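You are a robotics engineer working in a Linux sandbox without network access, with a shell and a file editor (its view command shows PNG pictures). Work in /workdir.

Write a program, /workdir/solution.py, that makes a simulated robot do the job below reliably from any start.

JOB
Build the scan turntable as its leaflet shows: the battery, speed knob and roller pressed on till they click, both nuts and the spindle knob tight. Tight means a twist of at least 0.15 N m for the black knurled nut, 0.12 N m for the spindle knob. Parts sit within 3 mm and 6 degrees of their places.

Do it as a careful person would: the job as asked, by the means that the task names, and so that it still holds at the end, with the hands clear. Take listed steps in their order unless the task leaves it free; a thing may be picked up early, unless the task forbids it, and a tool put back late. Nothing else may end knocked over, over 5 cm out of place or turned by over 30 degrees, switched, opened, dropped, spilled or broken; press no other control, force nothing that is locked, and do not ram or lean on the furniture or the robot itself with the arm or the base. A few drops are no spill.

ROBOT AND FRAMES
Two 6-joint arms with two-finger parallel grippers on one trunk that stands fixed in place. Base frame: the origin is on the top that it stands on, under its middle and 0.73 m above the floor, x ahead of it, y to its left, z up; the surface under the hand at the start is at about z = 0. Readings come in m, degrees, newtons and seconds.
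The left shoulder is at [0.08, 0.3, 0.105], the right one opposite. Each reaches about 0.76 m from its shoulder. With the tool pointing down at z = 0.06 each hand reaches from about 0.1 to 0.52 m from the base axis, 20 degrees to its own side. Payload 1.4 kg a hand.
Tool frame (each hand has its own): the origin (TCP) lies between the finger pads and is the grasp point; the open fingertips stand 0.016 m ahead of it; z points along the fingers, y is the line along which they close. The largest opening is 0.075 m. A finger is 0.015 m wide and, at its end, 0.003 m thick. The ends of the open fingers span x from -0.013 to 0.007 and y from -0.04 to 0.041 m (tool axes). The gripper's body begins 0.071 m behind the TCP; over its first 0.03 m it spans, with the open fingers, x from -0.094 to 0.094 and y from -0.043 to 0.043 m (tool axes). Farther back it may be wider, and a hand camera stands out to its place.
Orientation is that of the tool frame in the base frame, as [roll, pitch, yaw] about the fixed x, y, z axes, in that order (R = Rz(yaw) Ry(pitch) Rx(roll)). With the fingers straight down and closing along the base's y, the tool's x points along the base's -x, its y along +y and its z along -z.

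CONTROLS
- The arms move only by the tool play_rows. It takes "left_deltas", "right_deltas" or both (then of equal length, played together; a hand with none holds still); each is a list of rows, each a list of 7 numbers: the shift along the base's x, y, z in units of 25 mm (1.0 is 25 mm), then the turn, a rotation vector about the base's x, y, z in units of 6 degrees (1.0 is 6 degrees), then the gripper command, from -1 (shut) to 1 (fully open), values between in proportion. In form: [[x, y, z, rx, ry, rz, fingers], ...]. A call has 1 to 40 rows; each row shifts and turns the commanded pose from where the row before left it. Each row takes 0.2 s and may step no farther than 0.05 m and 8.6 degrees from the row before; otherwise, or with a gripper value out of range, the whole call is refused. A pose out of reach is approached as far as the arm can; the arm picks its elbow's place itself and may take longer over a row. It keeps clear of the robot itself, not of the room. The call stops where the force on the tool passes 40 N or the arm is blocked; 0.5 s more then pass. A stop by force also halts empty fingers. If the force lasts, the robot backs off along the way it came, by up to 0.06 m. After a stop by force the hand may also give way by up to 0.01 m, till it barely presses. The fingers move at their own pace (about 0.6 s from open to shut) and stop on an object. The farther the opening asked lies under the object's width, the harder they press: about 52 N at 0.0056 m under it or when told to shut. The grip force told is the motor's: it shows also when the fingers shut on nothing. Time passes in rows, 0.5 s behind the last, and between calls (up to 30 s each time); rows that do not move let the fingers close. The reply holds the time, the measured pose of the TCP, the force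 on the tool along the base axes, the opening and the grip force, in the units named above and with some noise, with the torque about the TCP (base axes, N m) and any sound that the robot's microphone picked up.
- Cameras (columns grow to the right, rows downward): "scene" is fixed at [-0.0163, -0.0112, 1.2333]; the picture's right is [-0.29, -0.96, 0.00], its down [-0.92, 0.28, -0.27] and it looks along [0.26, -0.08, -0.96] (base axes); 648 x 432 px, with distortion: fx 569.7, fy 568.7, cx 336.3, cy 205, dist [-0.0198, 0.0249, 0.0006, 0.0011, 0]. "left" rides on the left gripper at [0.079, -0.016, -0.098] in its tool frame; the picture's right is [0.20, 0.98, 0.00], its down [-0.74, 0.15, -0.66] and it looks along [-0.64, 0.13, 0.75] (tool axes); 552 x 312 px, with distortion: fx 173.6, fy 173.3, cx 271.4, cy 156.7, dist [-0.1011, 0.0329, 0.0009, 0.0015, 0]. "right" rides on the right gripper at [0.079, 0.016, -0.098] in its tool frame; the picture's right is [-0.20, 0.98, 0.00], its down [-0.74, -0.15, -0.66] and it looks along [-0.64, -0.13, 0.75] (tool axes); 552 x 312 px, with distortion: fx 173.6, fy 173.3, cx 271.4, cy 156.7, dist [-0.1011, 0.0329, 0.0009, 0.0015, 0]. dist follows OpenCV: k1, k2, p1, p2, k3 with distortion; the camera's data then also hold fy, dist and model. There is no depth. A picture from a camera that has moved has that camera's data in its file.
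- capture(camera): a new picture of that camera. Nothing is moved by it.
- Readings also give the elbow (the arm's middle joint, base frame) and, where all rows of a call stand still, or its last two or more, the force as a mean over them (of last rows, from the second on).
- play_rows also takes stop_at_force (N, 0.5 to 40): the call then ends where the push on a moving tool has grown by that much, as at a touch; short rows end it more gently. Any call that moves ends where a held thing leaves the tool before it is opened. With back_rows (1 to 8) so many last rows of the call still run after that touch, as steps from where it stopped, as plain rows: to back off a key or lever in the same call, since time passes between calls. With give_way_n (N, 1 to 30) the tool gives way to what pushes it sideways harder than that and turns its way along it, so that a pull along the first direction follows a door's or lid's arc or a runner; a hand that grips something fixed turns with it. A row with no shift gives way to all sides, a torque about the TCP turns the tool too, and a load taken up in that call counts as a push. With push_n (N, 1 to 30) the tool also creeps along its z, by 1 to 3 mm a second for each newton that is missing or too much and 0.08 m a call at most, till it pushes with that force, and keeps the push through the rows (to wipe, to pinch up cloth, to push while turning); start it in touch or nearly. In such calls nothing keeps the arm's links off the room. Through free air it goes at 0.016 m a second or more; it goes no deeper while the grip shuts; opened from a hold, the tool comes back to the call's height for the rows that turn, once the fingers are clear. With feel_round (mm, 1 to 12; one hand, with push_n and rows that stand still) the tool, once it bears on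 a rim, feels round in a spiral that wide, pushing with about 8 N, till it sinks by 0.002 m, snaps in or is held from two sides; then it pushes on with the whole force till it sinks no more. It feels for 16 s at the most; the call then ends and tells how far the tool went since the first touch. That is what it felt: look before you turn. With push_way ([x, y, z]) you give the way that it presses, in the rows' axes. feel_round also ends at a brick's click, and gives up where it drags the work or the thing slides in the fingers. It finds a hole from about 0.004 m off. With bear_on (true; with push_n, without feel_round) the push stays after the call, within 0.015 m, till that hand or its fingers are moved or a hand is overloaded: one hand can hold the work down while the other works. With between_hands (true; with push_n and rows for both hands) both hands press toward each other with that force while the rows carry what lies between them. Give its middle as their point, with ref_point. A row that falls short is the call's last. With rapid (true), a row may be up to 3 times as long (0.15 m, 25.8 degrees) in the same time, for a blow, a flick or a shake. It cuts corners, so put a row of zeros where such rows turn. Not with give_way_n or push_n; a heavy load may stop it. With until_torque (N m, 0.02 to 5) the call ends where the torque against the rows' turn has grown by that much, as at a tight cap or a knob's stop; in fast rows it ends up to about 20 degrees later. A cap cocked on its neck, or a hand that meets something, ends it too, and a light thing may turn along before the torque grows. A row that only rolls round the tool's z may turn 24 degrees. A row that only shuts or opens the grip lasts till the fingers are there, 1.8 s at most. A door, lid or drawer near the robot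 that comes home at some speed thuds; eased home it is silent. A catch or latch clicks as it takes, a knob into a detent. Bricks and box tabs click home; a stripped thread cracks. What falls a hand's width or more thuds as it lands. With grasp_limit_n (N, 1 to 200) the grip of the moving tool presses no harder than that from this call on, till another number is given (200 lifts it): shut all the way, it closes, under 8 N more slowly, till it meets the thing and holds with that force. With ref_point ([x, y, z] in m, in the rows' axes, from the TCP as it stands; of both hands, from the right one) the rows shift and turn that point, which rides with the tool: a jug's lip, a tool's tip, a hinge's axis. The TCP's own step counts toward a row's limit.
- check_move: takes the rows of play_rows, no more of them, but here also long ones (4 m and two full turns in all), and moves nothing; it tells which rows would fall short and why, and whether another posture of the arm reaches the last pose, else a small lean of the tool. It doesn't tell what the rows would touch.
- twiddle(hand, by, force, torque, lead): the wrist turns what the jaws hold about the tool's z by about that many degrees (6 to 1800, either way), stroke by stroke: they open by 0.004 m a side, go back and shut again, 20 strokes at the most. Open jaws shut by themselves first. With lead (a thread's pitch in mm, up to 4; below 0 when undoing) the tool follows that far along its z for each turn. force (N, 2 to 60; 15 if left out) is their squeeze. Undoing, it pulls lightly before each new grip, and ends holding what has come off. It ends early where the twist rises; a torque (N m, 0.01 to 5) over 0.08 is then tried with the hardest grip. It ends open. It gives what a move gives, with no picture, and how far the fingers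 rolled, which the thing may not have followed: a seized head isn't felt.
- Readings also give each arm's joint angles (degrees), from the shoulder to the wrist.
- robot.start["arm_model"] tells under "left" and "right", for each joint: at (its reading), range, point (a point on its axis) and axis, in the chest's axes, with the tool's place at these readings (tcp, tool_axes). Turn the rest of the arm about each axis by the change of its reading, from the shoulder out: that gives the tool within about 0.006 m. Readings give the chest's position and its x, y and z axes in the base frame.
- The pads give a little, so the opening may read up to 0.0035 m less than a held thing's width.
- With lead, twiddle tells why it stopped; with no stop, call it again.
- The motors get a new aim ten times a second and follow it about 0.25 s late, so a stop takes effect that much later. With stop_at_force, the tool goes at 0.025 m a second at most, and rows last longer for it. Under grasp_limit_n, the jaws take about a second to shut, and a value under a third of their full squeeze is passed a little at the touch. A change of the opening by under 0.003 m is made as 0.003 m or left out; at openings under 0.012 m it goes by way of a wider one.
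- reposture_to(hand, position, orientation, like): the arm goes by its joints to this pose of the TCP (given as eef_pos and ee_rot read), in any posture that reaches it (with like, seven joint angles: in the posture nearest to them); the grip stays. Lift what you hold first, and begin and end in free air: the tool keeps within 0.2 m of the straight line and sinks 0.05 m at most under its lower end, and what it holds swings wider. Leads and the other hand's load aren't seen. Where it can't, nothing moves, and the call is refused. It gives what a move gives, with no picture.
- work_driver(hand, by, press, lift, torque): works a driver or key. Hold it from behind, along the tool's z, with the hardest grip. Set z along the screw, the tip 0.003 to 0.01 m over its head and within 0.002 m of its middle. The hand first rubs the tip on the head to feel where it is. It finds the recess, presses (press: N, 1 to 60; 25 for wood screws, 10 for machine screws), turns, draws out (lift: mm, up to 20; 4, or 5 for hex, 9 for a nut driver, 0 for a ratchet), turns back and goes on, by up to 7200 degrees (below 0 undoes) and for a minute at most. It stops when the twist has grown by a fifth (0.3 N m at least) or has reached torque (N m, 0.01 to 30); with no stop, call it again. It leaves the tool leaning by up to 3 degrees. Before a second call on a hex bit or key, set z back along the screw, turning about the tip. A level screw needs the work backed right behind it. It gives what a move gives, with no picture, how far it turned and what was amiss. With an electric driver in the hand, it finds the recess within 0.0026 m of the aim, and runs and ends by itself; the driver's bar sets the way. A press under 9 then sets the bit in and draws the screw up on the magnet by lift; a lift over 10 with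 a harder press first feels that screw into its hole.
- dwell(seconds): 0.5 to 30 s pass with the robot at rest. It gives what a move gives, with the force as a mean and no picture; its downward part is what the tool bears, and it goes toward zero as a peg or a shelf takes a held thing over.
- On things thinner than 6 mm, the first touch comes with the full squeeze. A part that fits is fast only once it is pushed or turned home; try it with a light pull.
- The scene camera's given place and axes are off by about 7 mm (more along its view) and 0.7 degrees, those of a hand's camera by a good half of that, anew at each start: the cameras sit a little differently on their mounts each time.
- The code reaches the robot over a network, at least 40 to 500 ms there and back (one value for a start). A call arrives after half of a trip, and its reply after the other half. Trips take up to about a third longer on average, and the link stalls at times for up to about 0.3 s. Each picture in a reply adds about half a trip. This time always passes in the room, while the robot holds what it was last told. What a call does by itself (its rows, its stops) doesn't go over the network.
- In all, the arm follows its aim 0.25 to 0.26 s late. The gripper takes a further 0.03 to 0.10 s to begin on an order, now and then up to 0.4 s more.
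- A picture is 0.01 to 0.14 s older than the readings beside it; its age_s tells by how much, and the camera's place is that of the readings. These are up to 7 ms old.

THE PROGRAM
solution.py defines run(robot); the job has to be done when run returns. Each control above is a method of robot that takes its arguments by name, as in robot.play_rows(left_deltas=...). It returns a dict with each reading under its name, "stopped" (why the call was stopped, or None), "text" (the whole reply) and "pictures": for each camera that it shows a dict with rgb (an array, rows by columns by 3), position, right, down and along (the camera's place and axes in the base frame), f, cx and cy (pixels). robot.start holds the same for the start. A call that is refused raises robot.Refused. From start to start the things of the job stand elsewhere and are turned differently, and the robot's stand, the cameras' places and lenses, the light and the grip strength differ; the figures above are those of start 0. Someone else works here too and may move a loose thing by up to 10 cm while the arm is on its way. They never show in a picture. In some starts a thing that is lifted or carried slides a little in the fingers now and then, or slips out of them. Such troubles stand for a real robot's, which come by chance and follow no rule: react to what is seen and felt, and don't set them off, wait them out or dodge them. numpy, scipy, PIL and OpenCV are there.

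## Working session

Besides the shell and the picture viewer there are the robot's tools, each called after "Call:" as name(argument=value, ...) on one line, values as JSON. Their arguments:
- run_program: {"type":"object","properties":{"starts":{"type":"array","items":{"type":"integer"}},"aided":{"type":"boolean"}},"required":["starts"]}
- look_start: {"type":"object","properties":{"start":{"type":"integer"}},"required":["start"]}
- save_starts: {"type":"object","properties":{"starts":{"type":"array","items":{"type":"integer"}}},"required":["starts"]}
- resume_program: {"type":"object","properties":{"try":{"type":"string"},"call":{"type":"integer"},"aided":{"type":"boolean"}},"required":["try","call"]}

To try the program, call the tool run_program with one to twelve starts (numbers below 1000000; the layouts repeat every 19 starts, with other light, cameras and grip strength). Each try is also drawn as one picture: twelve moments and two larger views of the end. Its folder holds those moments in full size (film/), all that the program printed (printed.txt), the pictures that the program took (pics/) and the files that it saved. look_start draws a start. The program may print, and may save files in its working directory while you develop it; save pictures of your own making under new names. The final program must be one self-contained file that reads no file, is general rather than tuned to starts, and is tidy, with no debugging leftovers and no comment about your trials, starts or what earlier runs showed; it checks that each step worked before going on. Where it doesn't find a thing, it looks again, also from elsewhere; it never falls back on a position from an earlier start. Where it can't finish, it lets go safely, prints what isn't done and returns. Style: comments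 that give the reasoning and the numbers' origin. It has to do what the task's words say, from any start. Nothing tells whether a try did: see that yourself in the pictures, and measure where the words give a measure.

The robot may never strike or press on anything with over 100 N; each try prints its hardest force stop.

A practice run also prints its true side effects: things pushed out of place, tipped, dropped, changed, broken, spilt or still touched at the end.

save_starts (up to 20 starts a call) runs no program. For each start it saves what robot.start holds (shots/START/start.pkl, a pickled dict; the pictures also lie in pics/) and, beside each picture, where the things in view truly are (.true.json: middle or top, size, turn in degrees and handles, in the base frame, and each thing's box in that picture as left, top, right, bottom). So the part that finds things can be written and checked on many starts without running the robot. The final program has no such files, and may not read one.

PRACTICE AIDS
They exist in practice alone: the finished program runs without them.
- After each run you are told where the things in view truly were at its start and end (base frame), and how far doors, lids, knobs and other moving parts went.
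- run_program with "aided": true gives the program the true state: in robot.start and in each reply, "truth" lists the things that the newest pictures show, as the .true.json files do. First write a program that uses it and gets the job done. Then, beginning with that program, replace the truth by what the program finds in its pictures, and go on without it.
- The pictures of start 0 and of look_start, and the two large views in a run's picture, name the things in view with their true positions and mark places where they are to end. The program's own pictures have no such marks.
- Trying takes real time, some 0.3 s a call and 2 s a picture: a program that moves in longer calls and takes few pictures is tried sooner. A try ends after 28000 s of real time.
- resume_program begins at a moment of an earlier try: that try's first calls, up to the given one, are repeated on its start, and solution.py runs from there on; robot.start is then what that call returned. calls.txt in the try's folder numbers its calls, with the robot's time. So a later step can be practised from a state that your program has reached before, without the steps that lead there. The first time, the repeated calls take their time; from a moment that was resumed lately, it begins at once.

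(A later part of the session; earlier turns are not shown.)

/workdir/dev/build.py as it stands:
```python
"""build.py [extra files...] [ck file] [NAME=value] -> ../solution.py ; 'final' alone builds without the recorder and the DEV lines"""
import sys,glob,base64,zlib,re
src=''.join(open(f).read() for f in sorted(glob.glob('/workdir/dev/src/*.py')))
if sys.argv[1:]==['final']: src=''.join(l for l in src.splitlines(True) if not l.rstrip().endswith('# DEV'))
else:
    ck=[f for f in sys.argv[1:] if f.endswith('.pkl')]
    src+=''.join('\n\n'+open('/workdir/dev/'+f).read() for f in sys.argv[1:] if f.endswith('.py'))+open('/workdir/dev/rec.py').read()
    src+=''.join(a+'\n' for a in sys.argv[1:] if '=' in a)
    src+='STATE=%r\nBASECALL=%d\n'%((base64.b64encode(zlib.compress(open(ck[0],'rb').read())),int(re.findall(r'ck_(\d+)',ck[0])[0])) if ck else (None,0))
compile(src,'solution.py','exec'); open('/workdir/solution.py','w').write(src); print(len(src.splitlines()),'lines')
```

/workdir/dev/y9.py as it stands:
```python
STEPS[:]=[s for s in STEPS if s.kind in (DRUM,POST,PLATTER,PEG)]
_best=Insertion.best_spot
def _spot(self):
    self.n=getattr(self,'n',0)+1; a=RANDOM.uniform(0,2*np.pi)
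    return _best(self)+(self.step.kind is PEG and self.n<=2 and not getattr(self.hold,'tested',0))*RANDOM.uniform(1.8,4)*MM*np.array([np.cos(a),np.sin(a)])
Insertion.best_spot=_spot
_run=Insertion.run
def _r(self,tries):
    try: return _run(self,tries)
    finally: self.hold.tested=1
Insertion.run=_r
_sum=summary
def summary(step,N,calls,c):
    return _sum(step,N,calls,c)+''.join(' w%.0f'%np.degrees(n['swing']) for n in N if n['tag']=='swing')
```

Call:
run_program(starts=[411,400,68,49,48,14,57,47,404,416,65,356], aided=true)

```text
start 411: the program ran to its end; ended at 151 s after 70 calls; force stops 0; side effects: tt drum is still touched; picture: runs/049_start411/film.png
truly, at the start (base frame, m): turntable base middle [0.396, -0.008, 0.048], turned -88.0 degrees; speed controller middle [0.488, 0.322, 0.016], turned 72.0 degrees; can motor middle [0.274, -0.019, 0.02], turned 1.0 degrees; idler wheel middle [0.398, 0.408, 0.006], turned 79.0 degrees; drum wheel middle [0.17, 0.075, 0.011], turned -25.0 degrees; ball post middle [0.199, -0.256, 0.026], turned 163.0 degrees; ball post middle [0.22, -0.088, 0.026], turned -120.0 degrees; ball post middle [0.157, -0.205, 0.026], turned -11.0 degrees; motor bridge middle [0.271, 0.342, 0.005], turned 155.0 degrees; scan platter middle [0.467, -0.225, 0.011], turned -90.0 degrees; marker peg middle [0.18, -0.164, 0.022], turned 115.0 degrees; marker peg middle [0.226, -0.011, 0.022], turned -87.0 degrees; marker peg middle [0.331, -0.355, 0.022], turned 169.0 degrees; battery pack middle [0.409, 0.274, 0.01], turned 82.0 degrees; speed knob middle [0.26, 0.219, 0.008], turned -170.0 degrees; drive roller middle [0.295, -0.09, 0.007], turned 44.0 degrees
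truly, at the end (base frame, m): turntable base middle [0.396, -0.008, 0.048], turned -88.0 degrees; speed controller middle [0.488, 0.322, 0.016], turned 72.0 degrees; can motor middle [0.274, -0.019, 0.02], turned 1.0 degrees; idler wheel middle [0.398, 0.408, 0.006], turned 79.0 degrees; drum wheel middle [0.397, -0.06, 0.118], turned -38.0 degrees; ball post middle [0.22, -0.088, 0.026], turned -120.0 degrees; ball post middle [0.157, -0.205, 0.026], turned -11.0 degrees; motor bridge middle [0.271, 0.342, 0.005], turned 155.0 degrees; scan platter middle [0.467, -0.225, 0.011], turned -90.0 degrees; marker peg middle [0.18, -0.164, 0.022], turned 115.0 degrees; marker peg middle [0.226, -0.011, 0.022], turned -87.0 degrees; marker peg middle [0.331, -0.355, 0.022], turned 169.0 degrees; battery pack middle [0.409, 0.274, 0.01], turned 82.0 degrees; speed knob middle [0.26, 0.219, 0.008], turned -170.0 degrees; drive roller middle [0.295, -0.09, 0.007], turned 44.0 degrees; black knurled nut middle [0.338, 0.24, 0.008], turned 33.0 degrees
54 drum r p0; cks: s.advance(step, setbacks), TRIES) | File "solution.py", line 2598, in advance | self.fit(step, move.turn) | File "solution.py", line 2507, in fit | self.insert(step, turn) | File "solution.py", line 2475, in insert | if (attempt or not insertion.in_doubt) and insertion.run(tries): | File "solution.py", line 2666, in _r | try: return _run(self,tries) | TypeError: run() takes 1 positional argument but 2 were given
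wall 145 calls 70 sim 151

start 400: the program ran to its end; ended at 149 s after 73 calls; force stops 0; side effects: tt drum is still touched; picture: runs/049_start400/film.png
truly, at the start (base frame, m): turntable base middle [0.4, -0.063, 0.048], turned -93.0 degrees; speed controller middle [0.37, 0.174, 0.016], turned -123.0 degrees; can motor middle [0.271, 0.282, 0.02], turned -177.0 degrees; idler wheel middle [0.495, 0.321, 0.006], turned -9.0 degrees; drum wheel middle [0.152, -0.034, 0.011], turned 179.0 degrees; ball post middle [0.262, -0.161, 0.026], turned 161.0 degrees; ball post middle [0.17, -0.173, 0.026], turned 39.0 degrees; ball post middle [0.259, -0.406, 0.026], turned -108.0 degrees; motor bridge middle [0.25, 0.059, 0.005], turned -99.0 degrees; scan platter middle [0.447, -0.305, 0.011], turned -89.0 degrees; marker peg middle [0.19, -0.113, 0.022], turned -154.0 degrees; marker peg middle [0.521, -0.105, 0.022], turned -133.0 degrees; marker peg middle [0.207, -0.217, 0.022], turned -118.0 degrees; battery pack middle [0.488, 0.148, 0.01], turned -135.0 degrees; speed knob middle [0.266, 0.172, 0.008], turned -125.0 degrees; drive roller middle [0.284, 0.123, 0.007], turned -73.0 degrees
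truly, at the end (base frame, m): turntable base middle [0.4, -0.063, 0.048], turned -93.0 degrees; speed controller middle [0.37, 0.174, 0.016], turned -123.0 degrees; can motor middle [0.271, 0.282, 0.02], turned -177.0 degrees; idler wheel middle [0.495, 0.321, 0.006], turned -9.0 degrees; drum wheel middle [0.397, -0.115, 0.115], turned 178.0 degrees; ball post middle [0.259, -0.406, 0.026], turned -108.0 degrees; motor bridge middle [0.25, 0.059, 0.005], turned -99.0 degrees; scan platter middle [0.447, -0.305, 0.011], turned -89.0 degrees; marker peg middle [0.19, -0.113, 0.022], turned -154.0 degrees; marker peg middle [0.521, -0.105, 0.022], turned -133.0 degrees; battery pack middle [0.488, 0.148, 0.01], turned -135.0 degrees; speed knob middle [0.266, 0.172, 0.008], turned -125.0 degrees; drive roller middle [0.284, 0.123, 0.007], turned -73.0 degrees; black knurled nut middle [0.099, 0.175, 0.008], turned 135.0 degrees; black knurled nut middle [0.515, 0.053, 0.008], turned 164.0 degrees; spindle knob middle [0.236, -0.066, 0.008], turned -179.0 degrees
58 drum r p0; cks: s.advance(step, setbacks), TRIES) | File "solution.py", line 2598, in advance | self.fit(step, move.turn) | File "solution.py", line 2507, in fit | self.insert(step, turn) | File "solution.py", line 2475, in insert | if (attempt or not insertion.in_doubt) and insertion.run(tries): | File "solution.py", line 2666, in _r | try: return _run(self,tries) | TypeError: run() takes 1 positional argument but 2 were given
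wall 161 calls 73 sim 148

start 68: the program ran to its end; ended at 153 s after 72 calls; force stops 0; side effects: tt drum is still touched; picture: runs/049_start68/film.png
truly, at the start (base frame, m): turntable base middle [0.407, -0.045, 0.048], turned -90.0 degrees; speed controller middle [0.426, 0.158, 0.016], turned -93.0 degrees; can motor middle [0.358, 0.196, 0.02], turned 146.0 degrees; idler wheel middle [0.522, 0.318, 0.006], turned 29.0 degrees; drum wheel middle [0.391, 0.326, 0.011], turned -58.0 degrees; ball post middle [0.314, -0.409, 0.026], turned 8.0 degrees; ball post middle [0.211, -0.34, 0.026], turned 118.0 degrees; ball post middle [0.193, -0.289, 0.026], turned 11.0 degrees; motor bridge middle [0.103, 0.084, 0.005], turned 176.0 degrees; scan platter middle [0.478, -0.349, 0.011], turned -69.0 degrees; marker peg middle [0.502, -0.15, 0.022], turned -179.0 degrees; marker peg middle [0.137, -0.219, 0.022], turned 45.0 degrees; marker peg middle [0.51, -0.202, 0.022], turned -42.0 degrees; battery pack middle [0.269, 0.283, 0.01], turned -86.0 degrees; speed knob middle [0.117, -0.042, 0.008], turned -55.0 degrees; drive roller middle [0.225, 0.05, 0.007], turned -14.0 degrees
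truly, at the end (base frame, m): turntable base middle [0.407, -0.045, 0.048], turned -90.0 degrees; speed controller middle [0.426, 0.158, 0.016], turned -93.0 degrees; can motor middle [0.358, 0.196, 0.02], turned 146.0 degrees; idler wheel middle [0.522, 0.318, 0.006], turned 29.0 degrees; drum wheel middle [0.407, -0.098, 0.109], turned -163.0 degrees; ball post middle [0.314, -0.409, 0.026], turned 8.0 degrees; ball post middle [0.211, -0.34, 0.026], turned 118.0 degrees; ball post middle [0.193, -0.289, 0.026], turned 11.0 degrees; motor bridge middle [0.103, 0.084, 0.005], turned 176.0 degrees; scan platter middle [0.478, -0.349, 0.011], turned -69.0 degrees; marker peg middle [0.137, -0.219, 0.022], turned 45.0 degrees; marker peg middle [0.51, -0.202, 0.022], turned -42.0 degrees; battery pack middle [0.269, 0.283, 0.01], turned -86.0 degrees; speed knob middle [0.117, -0.042, 0.008], turned -55.0 degrees; drive roller middle [0.225, 0.05, 0.007], turned -14.0 degrees; black knurled nut middle [0.195, -0.195, 0.008], turned -139.0 degrees
57 drum l p0; cks: s.advance(step, setbacks), TRIES) | File "solution.py", line 2598, in advance | self.fit(step, move.turn) | File "solution.py", line 2507, in fit | self.insert(step, turn) | File "solution.py", line 2475, in insert | if (attempt or not insertion.in_doubt) and insertion.run(tries): | File "solution.py", line 2666, in _r | try: return _run(self,tries) | TypeError: run() takes 1 positional argument but 2 were given
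wall 160 calls 72 sim 153

start 49: the program ran to its end; ended at 154 s after 69 calls; force stops 0; side effects: tt drum is still touched; picture: runs/049_start49/film.png
truly, at the start (base frame, m): turntable base middle [0.407, -0.045, 0.048], turned -90.0 degrees; speed controller middle [0.426, 0.158, 0.016], turned -93.0 degrees; can motor middle [0.358, 0.196, 0.02], turned 146.0 degrees; idler wheel middle [0.522, 0.318, 0.006], turned 29.0 degrees; drum wheel middle [0.391, 0.326, 0.011], turned -58.0 degrees; ball post middle [0.314, -0.409, 0.026], turned 8.0 degrees; ball post middle [0.211, -0.34, 0.026], turned 118.0 degrees; ball post middle [0.193, -0.289, 0.026], turned 11.0 degrees; motor bridge middle [0.103, 0.084, 0.005], turned 176.0 degrees; scan platter middle [0.478, -0.349, 0.011], turned -69.0 degrees; marker peg middle [0.502, -0.15, 0.022], turned -179.0 degrees; marker peg middle [0.137, -0.219, 0.022], turned 45.0 degrees; marker peg middle [0.51, -0.202, 0.022], turned -42.0 degrees; battery pack middle [0.269, 0.283, 0.01], turned -86.0 degrees; speed knob middle [0.117, -0.042, 0.008], turned -55.0 degrees; drive roller middle [0.225, 0.05, 0.007], turned -14.0 degrees
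truly, at the end (base frame, m): turntable base middle [0.407, -0.045, 0.048], turned -90.0 degrees; speed controller middle [0.426, 0.158, 0.016], turned -93.0 degrees; can motor middle [0.358, 0.196, 0.02], turned 146.0 degrees; idler wheel middle [0.522, 0.318, 0.006], turned 29.0 degrees; drum wheel middle [0.404, -0.097, 0.107], turned 168.0 degrees; ball post middle [0.314, -0.409, 0.026], turned 8.0 degrees; ball post middle [0.211, -0.34, 0.026], turned 118.0 degrees; ball post middle [0.193, -0.289, 0.026], turned 11.0 degrees; motor bridge middle [0.103, 0.084, 0.005], turned 176.0 degrees; scan platter middle [0.478, -0.349, 0.011], turned -69.0 degrees; marker peg middle [0.137, -0.219, 0.022], turned 45.0 degrees; marker peg middle [0.51, -0.202, 0.022], turned -42.0 degrees; battery pack middle [0.269, 0.283, 0.01], turned -86.0 degrees; speed knob middle [0.117, -0.042, 0.008], turned -55.0 degrees; drive roller middle [0.225, 0.05, 0.007], turned -14.0 degrees; black knurled nut middle [0.195, -0.195, 0.008], turned -139.0 degrees
54 drum l p0; cks: s.advance(step, setbacks), TRIES) | File "solution.py", line 2598, in advance | self.fit(step, move.turn) | File "solution.py", line 2507, in fit | self.insert(step, turn) | File "solution.py", line 2475, in insert | if (attempt or not insertion.in_doubt) and insertion.run(tries): | File "solution.py", line 2666, in _r | try: return _run(self,tries) | TypeError: run() takes 1 positional argument but 2 were given
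wall 146 calls 69 sim 154

start 48: the program ran to its end; ended at 153 s after 73 calls; force stops 0; side effects: tt drum is still touched; picture: runs/049_start48/film.png
truly, at the start (base frame, m): turntable base middle [0.407, -0.095, 0.048], turned -90.0 degrees; speed controller middle [0.613, 0.206, 0.016], turned 68.0 degrees; can motor middle [0.45, 0.082, 0.02], turned 118.0 degrees; idler wheel middle [0.382, 0.165, 0.006], turned 105.0 degrees; drum wheel middle [0.09, 0.109, 0.011], turned -166.0 degrees; ball post middle [0.285, -0.124, 0.026], turned -21.0 degrees; ball post middle [0.144, -0.293, 0.026], turned -128.0 degrees; ball post middle [0.449, -0.255, 0.026], turned 160.0 degrees; motor bridge middle [0.507, 0.303, 0.005], turned 99.0 degrees; scan platter middle [0.521, -0.399, 0.011], turned 11.0 degrees; marker peg middle [0.276, -0.165, 0.022], turned -60.0 degrees; marker peg middle [0.248, -0.037, 0.022], turned -36.0 degrees; battery pack middle [0.322, 0.081, 0.01], turned 55.0 degrees; speed knob middle [0.142, -0.196, 0.008], turned 11.0 degrees; drive roller middle [0.258, -0.211, 0.007], turned 113.0 degrees; black knurled nut middle [0.263, 0.216, 0.008], turned -78.0 degrees
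truly, at the end (base frame, m): turntable base middle [0.407, -0.095, 0.048], turned -90.0 degrees; speed controller middle [0.613, 0.206, 0.016], turned 68.0 degrees; can motor middle [0.45, 0.082, 0.02], turned 118.0 degrees; idler wheel middle [0.382, 0.165, 0.006], turned 105.0 degrees; drum wheel middle [0.406, -0.15, 0.116], turned 105.0 degrees; ball post middle [0.285, -0.124, 0.026], turned -21.0 degrees; ball post middle [0.144, -0.293, 0.026], turned -128.0 degrees; ball post middle [0.449, -0.255, 0.026], turned 160.0 degrees; motor bridge middle [0.507, 0.303, 0.005], turned 99.0 degrees; scan platter middle [0.521, -0.399, 0.011], turned 11.0 degrees; marker peg middle [0.276, -0.165, 0.022], turned -60.0 degrees; marker peg middle [0.248, -0.037, 0.022], turned -36.0 degrees; marker peg middle [0.195, -0.346, 0.022], turned 170.0 degrees; battery pack middle [0.322, 0.081, 0.01], turned 55.0 degrees; speed knob middle [0.142, -0.196, 0.008], turned 11.0 degrees; drive roller middle [0.258, -0.211, 0.007], turned 113.0 degrees
56 drum r p0; cks: s.advance(step, setbacks), TRIES) | File "solution.py", line 2598, in advance | self.fit(step, move.turn) | File "solution.py", line 2507, in fit | self.insert(step, turn) | File "solution.py", line 2475, in insert | if (attempt or not insertion.in_doubt) and insertion.run(tries): | File "solution.py", line 2666, in _r | try: return _run(self,tries) | TypeError: run() takes 1 positional argument but 2 were given
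wall 156 calls 73 sim 153

start 14: the program ran to its end; ended at 165 s after 71 calls; force stops 0; side effects: tt drum is still touched; picture: runs/049_start14/film.png
truly, at the start (base frame, m): turntable base middle [0.407, -0.045, 0.048], turned -90.0 degrees; speed controller middle [0.521, 0.278, 0.016], turned 5.0 degrees; can motor middle [0.255, 0.064, 0.02], turned 53.0 degrees; idler wheel middle [0.601, 0.217, 0.006], turned 152.0 degrees; drum wheel middle [0.189, -0.024, 0.011], turned -154.0 degrees; ball post middle [0.287, -0.048, 0.026], turned -135.0 degrees; ball post middle [0.516, -0.013, 0.026], turned 77.0 degrees; ball post middle [0.332, -0.407, 0.026], turned 117.0 degrees; motor bridge middle [0.385, 0.242, 0.005], turned 72.0 degrees; scan platter middle [0.549, -0.367, 0.011], turned 28.0 degrees; marker peg middle [0.137, -0.171, 0.022], turned -117.0 degrees; marker peg middle [0.336, -0.273, 0.022], turned 27.0 degrees; marker peg middle [0.514, -0.113, 0.022], turned -106.0 degrees; battery pack middle [0.352, 0.133, 0.01], turned 174.0 degrees; speed knob middle [0.415, 0.15, 0.008], turned -130.0 degrees; drive roller middle [0.273, 0.161, 0.007], turned 107.0 degrees
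truly, at the end (base frame, m): turntable base middle [0.407, -0.045, 0.048], turned -90.0 degrees; speed controller middle [0.521, 0.278, 0.016], turned 5.0 degrees; can motor middle [0.255, 0.064, 0.02], turned 53.0 degrees; idler wheel middle [0.601, 0.217, 0.006], turned 152.0 degrees; drum wheel middle [0.403, -0.098, 0.118], turned -153.0 degrees; ball post middle [0.287, -0.048, 0.026], turned -135.0 degrees; ball post middle [0.516, -0.013, 0.026], turned 77.0 degrees; ball post middle [0.332, -0.407, 0.026], turned 117.0 degrees; motor bridge middle [0.385, 0.242, 0.005], turned 72.0 degrees; scan platter middle [0.549, -0.367, 0.011], turned 28.0 degrees; marker peg middle [0.137, -0.171, 0.022], turned -117.0 degrees; marker peg middle [0.336, -0.273, 0.022], turned 27.0 degrees; marker peg middle [0.514, -0.113, 0.022], turned -106.0 degrees; battery pack middle [0.352, 0.133, 0.01], turned 174.0 degrees; speed knob middle [0.415, 0.15, 0.008], turned -130.0 degrees; drive roller middle [0.273, 0.161, 0.007], turned 107.0 degrees
56 drum r p0; cks: s.advance(step, setbacks), TRIES) | File "solution.py", line 2598, in advance | self.fit(step, move.turn) | File "solution.py", line 2507, in fit | self.insert(step, turn) | File "solution.py", line 2475, in insert | if (attempt or not insertion.in_doubt) and insertion.run(tries): | File "solution.py", line 2666, in _r | try: return _run(self,tries) | TypeError: run() takes 1 positional argument but 2 were given
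wall 166 calls 71 sim 165

start 57: the program ran to its end; ended at 142 s after 69 calls; force stops 0; side effects: tt drum is still touched; picture: runs/049_start57/film.png
truly, at the start (base frame, m): turntable base middle [0.411, -0.223, 0.048], turned -89.0 degrees; speed controller middle [0.357, 0.08, 0.016], turned 65.0 degrees; can motor middle [0.303, -0.127, 0.02], turned 64.0 degrees; idler wheel middle [0.458, -0.037, 0.006], turned 33.0 degrees; drum wheel middle [0.156, -0.215, 0.011], turned -170.0 degrees; ball post middle [0.256, -0.313, 0.026], turned -135.0 degrees; ball post middle [0.371, -0.6, 0.026], turned -52.0 degrees; ball post middle [0.095, -0.484, 0.026], turned -30.0 degrees; motor bridge middle [0.099, -0.07, 0.005], turned 170.0 degrees; scan platter middle [0.51, -0.577, 0.011], turned 52.0 degrees; marker peg middle [0.174, -0.319, 0.022], turned -54.0 degrees; marker peg middle [0.411, -0.417, 0.022], turned 166.0 degrees; marker peg middle [0.295, -0.345, 0.022], turned -113.0 degrees; battery pack middle [0.482, 0.1, 0.01], turned 107.0 degrees; speed knob middle [0.286, -0.05, 0.008], turned 57.0 degrees; drive roller middle [0.326, -0.021, 0.007], turned -130.0 degrees
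truly, at the end (base frame, m): turntable base middle [0.411, -0.223, 0.048], turned -89.0 degrees; speed controller middle [0.357, 0.08, 0.016], turned 65.0 degrees; can motor middle [0.303, -0.127, 0.02], turned 64.0 degrees; idler wheel middle [0.458, -0.037, 0.006], turned 33.0 degrees; drum wheel middle [0.41, -0.276, 0.118], turned -95.0 degrees; ball post middle [0.256, -0.313, 0.026], turned -135.0 degrees; ball post middle [0.371, -0.6, 0.026], turned -52.0 degrees; ball post middle [0.095, -0.484, 0.026], turned -30.0 degrees; motor bridge middle [0.099, -0.07, 0.005], turned 170.0 degrees; scan platter middle [0.51, -0.577, 0.011], turned 52.0 degrees; marker peg middle [0.174, -0.319, 0.022], turned -54.0 degrees; marker peg middle [0.411, -0.417, 0.022], turned 166.0 degrees; marker peg middle [0.295, -0.345, 0.022], turned -113.0 degrees; battery pack middle [0.482, 0.1, 0.01], turned 107.0 degrees; speed knob middle [0.286, -0.05, 0.008], turned 57.0 degrees; drive roller middle [0.326, -0.021, 0.007], turned -130.0 degrees
[64 132] route lacks 3
54 drum r p0; cks: s.advance(step, setbacks), TRIES) | File "solution.py", line 2598, in advance | self.fit(step, move.turn) | File "solution.py", line 2507, in fit | self.insert(step, turn) | File "solution.py", line 2475, in insert | if (attempt or not insertion.in_doubt) and insertion.run(tries): | File "solution.py", line 2666, in _r | try: return _run(self,tries) | TypeError: run() takes 1 positional argument but 2 were given
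wall 132 calls 69 sim 142

start 47: the program ran to its end; ended at 152 s after 72 calls; force stops 0; side effects: tt drum is still touched; picture: runs/049_start47/film.png
truly, at the start (base frame, m): turntable base middle [0.403, 0.002, 0.048], turned -85.0 degrees; speed controller middle [0.208, -0.048, 0.016], turned 179.0 degrees; can motor middle [0.499, -0.216, 0.02], turned 121.0 degrees; idler wheel middle [0.554, 0.24, 0.006], turned -143.0 degrees; drum wheel middle [0.386, 0.26, 0.011], turned -90.0 degrees; ball post middle [0.407, -0.392, 0.026], turned 79.0 degrees; ball post middle [0.434, -0.263, 0.026], turned 2.0 degrees; ball post middle [0.211, -0.304, 0.026], turned 22.0 degrees; motor bridge middle [0.243, 0.261, 0.005], turned 72.0 degrees; scan platter middle [0.548, -0.351, 0.011], turned 158.0 degrees; marker peg middle [0.389, -0.174, 0.022], turned 114.0 degrees; marker peg middle [0.219, -0.233, 0.022], turned 169.0 degrees; marker peg middle [0.262, -0.374, 0.022], turned -64.0 degrees; battery pack middle [0.178, 0.045, 0.01], turned 94.0 degrees; speed knob middle [0.488, 0.252, 0.008], turned 72.0 degrees; drive roller middle [0.139, 0.124, 0.007], turned 48.0 degrees
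truly, at the end (base frame, m): turntable base middle [0.403, 0.002, 0.048], turned -85.0 degrees; speed controller middle [0.208, -0.048, 0.016], turned 179.0 degrees; can motor middle [0.499, -0.216, 0.02], turned 121.0 degrees; idler wheel middle [0.554, 0.24, 0.006], turned -143.0 degrees; drum wheel middle [0.406, -0.051, 0.116], turned -175.0 degrees; ball post middle [0.407, -0.392, 0.026], turned 79.0 degrees; ball post middle [0.434, -0.263, 0.026], turned 2.0 degrees; ball post middle [0.211, -0.304, 0.026], turned 22.0 degrees; motor bridge middle [0.243, 0.261, 0.005], turned 72.0 degrees; scan platter middle [0.548, -0.351, 0.011], turned 158.0 degrees; marker peg middle [0.389, -0.174, 0.022], turned 114.0 degrees; marker peg middle [0.219, -0.233, 0.022], turned 169.0 degrees; marker peg middle [0.262, -0.374, 0.022], turned -64.0 degrees; battery pack middle [0.178, 0.045, 0.01], turned 94.0 degrees; speed knob middle [0.488, 0.252, 0.008], turned 72.0 degrees; drive roller middle [0.139, 0.124, 0.007], turned 48.0 degrees
57 drum l p0; cks: s.advance(step, setbacks), TRIES) | File "solution.py", line 2598, in advance | self.fit(step, move.turn) | File "solution.py", line 2507, in fit | self.insert(step, turn) | File "solution.py", line 2475, in insert | if (attempt or not insertion.in_doubt) and insertion.run(tries): | File "solution.py", line 2666, in _r | try: return _run(self,tries) | TypeError: run() takes 1 positional argument but 2 were given
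wall 155 calls 72 sim 152

start 404: the program ran to its end; ended at 164 s after 71 calls; force stops 0; side effects: tt drum is still touched; picture: runs/049_start404/film.png
truly, at the start (base frame, m): turntable base middle [0.407, -0.045, 0.048], turned -90.0 degrees; speed controller middle [0.135, 0.088, 0.016], turned -122.0 degrees; can motor middle [0.562, 0.263, 0.02], turned 62.0 degrees; idler wheel middle [0.111, 0.176, 0.006], turned 120.0 degrees; drum wheel middle [0.47, 0.299, 0.011], turned 84.0 degrees; ball post middle [0.503, -0.354, 0.026], turned 107.0 degrees; ball post middle [0.131, -0.163, 0.026], turned 23.0 degrees; ball post middle [0.287, -0.409, 0.026], turned -159.0 degrees; motor bridge middle [0.426, 0.144, 0.005], turned 104.0 degrees; scan platter middle [0.453, -0.258, 0.011], turned 0.0 degrees; marker peg middle [0.192, -0.109, 0.022], turned 37.0 degrees; marker peg middle [0.381, -0.414, 0.022], turned -42.0 degrees; battery pack middle [0.324, 0.326, 0.01], turned 18.0 degrees; speed knob middle [0.134, -0.014, 0.008], turned 86.0 degrees; drive roller middle [0.24, -0.113, 0.007], turned 139.0 degrees; black knurled nut middle [0.289, -0.117, 0.008], turned -160.0 degrees
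truly, at the end (base frame, m): turntable base middle [0.407, -0.045, 0.048], turned -90.0 degrees; speed controller middle [0.135, 0.088, 0.016], turned -122.0 degrees; can motor middle [0.562, 0.263, 0.02], turned 62.0 degrees; idler wheel middle [0.111, 0.176, 0.006], turned 120.0 degrees; drum wheel middle [0.406, -0.098, 0.109], turned 84.0 degrees; ball post middle [0.503, -0.354, 0.026], turned 107.0 degrees; ball post middle [0.131, -0.163, 0.026], turned 23.0 degrees; ball post middle [0.287, -0.409, 0.026], turned -159.0 degrees; scan platter middle [0.453, -0.258, 0.011], turned 0.0 degrees; marker peg middle [0.192, -0.109, 0.022], turned 37.0 degrees; marker peg middle [0.221, -0.361, 0.022], turned 28.0 degrees; marker peg middle [0.381, -0.414, 0.022], turned -42.0 degrees; battery pack middle [0.324, 0.326, 0.01], turned 18.0 degrees; speed knob middle [0.134, -0.014, 0.008], turned 86.0 degrees; drive roller middle [0.24, -0.113, 0.007], turned 139.0 degrees; black knurled nut middle [0.289, -0.117, 0.008], turned -160.0 degrees
55 drum l p0; cks: s.advance(step, setbacks), TRIES) | File "solution.py", line 2598, in advance | self.fit(step, move.turn) | File "solution.py", line 2507, in fit | self.insert(step, turn) | File "solution.py", line 2475, in insert | if (attempt or not insertion.in_doubt) and insertion.run(tries): | File "solution.py", line 2666, in _r | try: return _run(self,tries) | TypeError: run() takes 1 positional argument but 2 were given
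wall 161 calls 71 sim 163

start 416: the program ran to its end; ended at 147 s after 69 calls; force stops 0; side effects: tt drum is still touched; picture: runs/049_start416/film.png
truly, at the start (base frame, m): turntable base middle [0.411, -0.149, 0.048], turned -90.0 degrees; speed controller middle [0.308, 0.113, 0.016], turned 73.0 degrees; can motor middle [0.489, 0.072, 0.02], turned 13.0 degrees; idler wheel middle [0.239, 0.048, 0.006], turned 179.0 degrees; drum wheel middle [0.284, -0.14, 0.011], turned -24.0 degrees; ball post middle [0.514, -0.06, 0.026], turned 32.0 degrees; ball post middle [0.228, -0.448, 0.026], turned -156.0 degrees; ball post middle [0.254, -0.265, 0.026], turned -17.0 degrees; motor bridge middle [0.404, 0.17, 0.005], turned -50.0 degrees; scan platter middle [0.445, -0.401, 0.011], turned -93.0 degrees; marker peg middle [0.256, -0.21, 0.022], turned 82.0 degrees; marker peg middle [0.182, -0.355, 0.022], turned 99.0 degrees; marker peg middle [0.178, -0.167, 0.022], turned -138.0 degrees; battery pack middle [0.537, 0.204, 0.01], turned -38.0 degrees; speed knob middle [0.139, -0.24, 0.008], turned -20.0 degrees; drive roller middle [0.196, -0.265, 0.007], turned -54.0 degrees
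truly, at the end (base frame, m): turntable base middle [0.411, -0.149, 0.048], turned -90.0 degrees; speed controller middle [0.308, 0.113, 0.016], turned 73.0 degrees; can motor middle [0.489, 0.072, 0.02], turned 13.0 degrees; idler wheel middle [0.239, 0.048, 0.006], turned 179.0 degrees; drum wheel middle [0.409, -0.201, 0.117], turned 51.0 degrees; ball post middle [0.514, -0.06, 0.026], turned 32.0 degrees; ball post middle [0.254, -0.265, 0.026], turned -17.0 degrees; motor bridge middle [0.404, 0.17, 0.005], turned -50.0 degrees; scan platter middle [0.445, -0.401, 0.011], turned -93.0 degrees; marker peg middle [0.256, -0.21, 0.022], turned 82.0 degrees; marker peg middle [0.182, -0.355, 0.022], turned 99.0 degrees; marker peg middle [0.178, -0.167, 0.022], turned -138.0 degrees; battery pack middle [0.537, 0.204, 0.01], turned -38.0 degrees; speed knob middle [0.139, -0.24, 0.008], turned -20.0 degrees; drive roller middle [0.196, -0.265, 0.007], turned -54.0 degrees; black knurled nut middle [0.368, 0.015, 0.008], turned -48.0 degrees
54 drum r p0; cks: s.advance(step, setbacks), TRIES) | File "solution.py", line 2598, in advance | self.fit(step, move.turn) | File "solution.py", line 2507, in fit | self.insert(step, turn) | File "solution.py", line 2475, in insert | if (attempt or not insertion.in_doubt) and insertion.run(tries): | File "solution.py", line 2666, in _r | try: return _run(self,tries) | TypeError: run() takes 1 positional argument but 2 were given
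wall 161 calls 69 sim 147

start 65: the program ran to its end; ended at 177 s after 73 calls; force stops 0; side effects: tt drum is still touched; picture: runs/049_start65/film.png
truly, at the start (base frame, m): turntable base middle [0.44, -0.065, 0.048], turned -90.0 degrees; speed controller middle [0.329, 0.174, 0.016], turned 8.0 degrees; can motor middle [0.303, 0.304, 0.02], turned 13.0 degrees; idler wheel middle [0.481, 0.264, 0.006], turned -87.0 degrees; drum wheel middle [0.415, 0.116, 0.011], turned 40.0 degrees; ball post middle [0.269, -0.454, 0.026], turned -42.0 degrees; ball post middle [0.147, -0.25, 0.026], turned -76.0 degrees; ball post middle [0.308, -0.042, 0.026], turned -175.0 degrees; motor bridge middle [0.128, -0.11, 0.005], turned -177.0 degrees; scan platter middle [0.443, -0.274, 0.011], turned -88.0 degrees; marker peg middle [0.256, -0.056, 0.022], turned -170.0 degrees; marker peg middle [0.231, -0.206, 0.022], turned -110.0 degrees; marker peg middle [0.308, -0.191, 0.022], turned 95.0 degrees; battery pack middle [0.296, 0.238, 0.01], turned 3.0 degrees; speed knob middle [0.251, 0.117, 0.008], turned 179.0 degrees; drive roller middle [0.245, -0.016, 0.007], turned -75.0 degrees
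truly, at the end (base frame, m): turntable base middle [0.44, -0.065, 0.048], turned -90.0 degrees; speed controller middle [0.329, 0.174, 0.016], turned 8.0 degrees; can motor middle [0.303, 0.304, 0.02], turned 13.0 degrees; idler wheel middle [0.481, 0.264, 0.006], turned -87.0 degrees; drum wheel middle [0.438, -0.118, 0.116], turned 42.0 degrees; ball post middle [0.269, -0.454, 0.026], turned -42.0 degrees; ball post middle [0.147, -0.25, 0.026], turned -76.0 degrees; ball post middle [0.308, -0.042, 0.026], turned -175.0 degrees; motor bridge middle [0.128, -0.11, 0.005], turned -177.0 degrees; scan platter middle [0.443, -0.274, 0.011], turned -88.0 degrees; marker peg middle [0.256, -0.056, 0.022], turned -170.0 degrees; marker peg middle [0.231, -0.206, 0.022], turned -110.0 degrees; marker peg middle [0.308, -0.191, 0.022], turned 95.0 degrees; battery pack middle [0.296, 0.238, 0.01], turned 3.0 degrees; speed knob middle [0.251, 0.117, 0.008], turned 179.0 degrees; drive roller middle [0.245, -0.016, 0.007], turned -75.0 degrees
55 drum r p0; cks: s.advance(step, setbacks), TRIES) | File "solution.py", line 2598, in advance | self.fit(step, move.turn) | File "solution.py", line 2507, in fit | self.insert(step, turn) | File "solution.py", line 2475, in insert | if (attempt or not insertion.in_doubt) and insertion.run(tries): | File "solution.py", line 2666, in _r | try: return _run(self,tries) | TypeError: run() takes 1 positional argument but 2 were given
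wall 173 calls 73 sim 177

start 356: the program ran to its end; ended at 160 s after 71 calls; force stops 0; side effects: tt drum is still touched; picture: runs/049_start356/film.png
truly, at the start (base frame, m): turntable base middle [0.407, -0.045, 0.048], turned -90.0 degrees; speed controller middle [0.521, 0.278, 0.016], turned 5.0 degrees; can motor middle [0.255, 0.064, 0.02], turned 53.0 degrees; idler wheel middle [0.601, 0.217, 0.006], turned 152.0 degrees; drum wheel middle [0.189, -0.024, 0.011], turned -154.0 degrees; ball post middle [0.287, -0.048, 0.026], turned -135.0 degrees; ball post middle [0.516, -0.013, 0.026], turned 77.0 degrees; ball post middle [0.332, -0.407, 0.026], turned 117.0 degrees; motor bridge middle [0.385, 0.242, 0.005], turned 72.0 degrees; scan platter middle [0.549, -0.367, 0.011], turned 28.0 degrees; marker peg middle [0.137, -0.171, 0.022], turned -117.0 degrees; marker peg middle [0.336, -0.273, 0.022], turned 27.0 degrees; marker peg middle [0.514, -0.113, 0.022], turned -106.0 degrees; battery pack middle [0.352, 0.133, 0.01], turned 174.0 degrees; speed knob middle [0.415, 0.15, 0.008], turned -130.0 degrees; drive roller middle [0.273, 0.161, 0.007], turned 107.0 degrees
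truly, at the end (base frame, m): turntable base middle [0.407, -0.045, 0.048], turned -90.0 degrees; speed controller middle [0.521, 0.278, 0.016], turned 5.0 degrees; can motor middle [0.255, 0.064, 0.02], turned 53.0 degrees; idler wheel middle [0.601, 0.217, 0.006], turned 152.0 degrees; drum wheel middle [0.407, -0.097, 0.118], turned -168.0 degrees; ball post middle [0.287, -0.048, 0.026], turned -135.0 degrees; ball post middle [0.516, -0.013, 0.026], turned 77.0 degrees; ball post middle [0.332, -0.407, 0.026], turned 117.0 degrees; motor bridge middle [0.385, 0.242, 0.005], turned 72.0 degrees; scan platter middle [0.549, -0.367, 0.011], turned 28.0 degrees; marker peg middle [0.137, -0.171, 0.022], turned -117.0 degrees; marker peg middle [0.336, -0.273, 0.022], turned 27.0 degrees; marker peg middle [0.514, -0.113, 0.022], turned -106.0 degrees; battery pack middle [0.352, 0.133, 0.01], turned 174.0 degrees; speed knob middle [0.415, 0.15, 0.008], turned -130.0 degrees; drive roller middle [0.273, 0.161, 0.007], turned 107.0 degrees
54 drum r p0; cks: s.advance(step, setbacks), TRIES) | File "solution.py", line 2598, in advance | self.fit(step, move.turn) | File "solution.py", line 2507, in fit | self.insert(step, turn) | File "solution.py", line 2475, in insert | if (attempt or not insertion.in_doubt) and insertion.run(tries): | File "solution.py", line 2666, in _r | try: return _run(self,tries) | TypeError: run() takes 1 positional argument but 2 were given
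wall 162 calls 71 sim 160
```

```bash
cd /workdir/dev; sed -i 's/_run\b/_irun9/g; s/_best\b/_best9/g; s/_sum\b/_sum9/g; s/def _r(/def _r9(/; s/Insertion.run=_r$/Insertion.run=_r9/; s/_spot(self)/_spot9(self)/; s/best_spot=_spot$/best_spot=_spot9/' y9.py; cat y9.py; python build.py y1.py y9.py TRIES=6; python mock.py 3 9 2>&1 | tail -c 900
```

```text
STEPS[:]=[s for s in STEPS if s.kind in (DRUM,POST,PLATTER,PEG)]
_best9=Insertion.best_spot
def _spot9(self):
    self.n=getattr(self,'n',0)+1; a=RANDOM.uniform(0,2*np.pi)
    return _best9(self)+(self.step.kind is PEG and self.n<=2 and not getattr(self.hold,'tested',0))*RANDOM.uniform(1.8,4)*MM*np.array([np.cos(a),np.sin(a)])
Insertion.best_spot=_spot9
_irun9=Insertion.run
def _r9(self,tries):
    try: return _irun9(self,tries)
    finally: self.hold.tested=1
Insertion.run=_r9
_sum9=summary
def summary(step,N,calls,c):
    return _sum9(step,N,calls,c)+''.join(' w%.0f'%np.degrees(n['swing']) for n in N if n['tag']=='swing')
2717 lines
== start 3
54 drum r p2 m90; 85 post r p2 m90; 109 post r p2 m90; 133 post r p2 m90; 157 tter r p2 m90; 182  peg r p2 q-0.0 m90 w0; 210  peg r p2 q-0.0 m90 w0; 238  peg r p2 q-0.0 m90 w0; wall 8 calls 268 sim 0
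== start 9
54 drum l p2 m90; 82 post r p2 m90; 106 post r p2 m90; 130 post r p2 m90; 154 tter r p2 m90; 179  peg r p2 q0.0 m90 w0; 207  peg r p2 q0.0 m90 w0; 235  peg r p2 q0.0 m90 w0; wall 8 calls 266 sim 0
```

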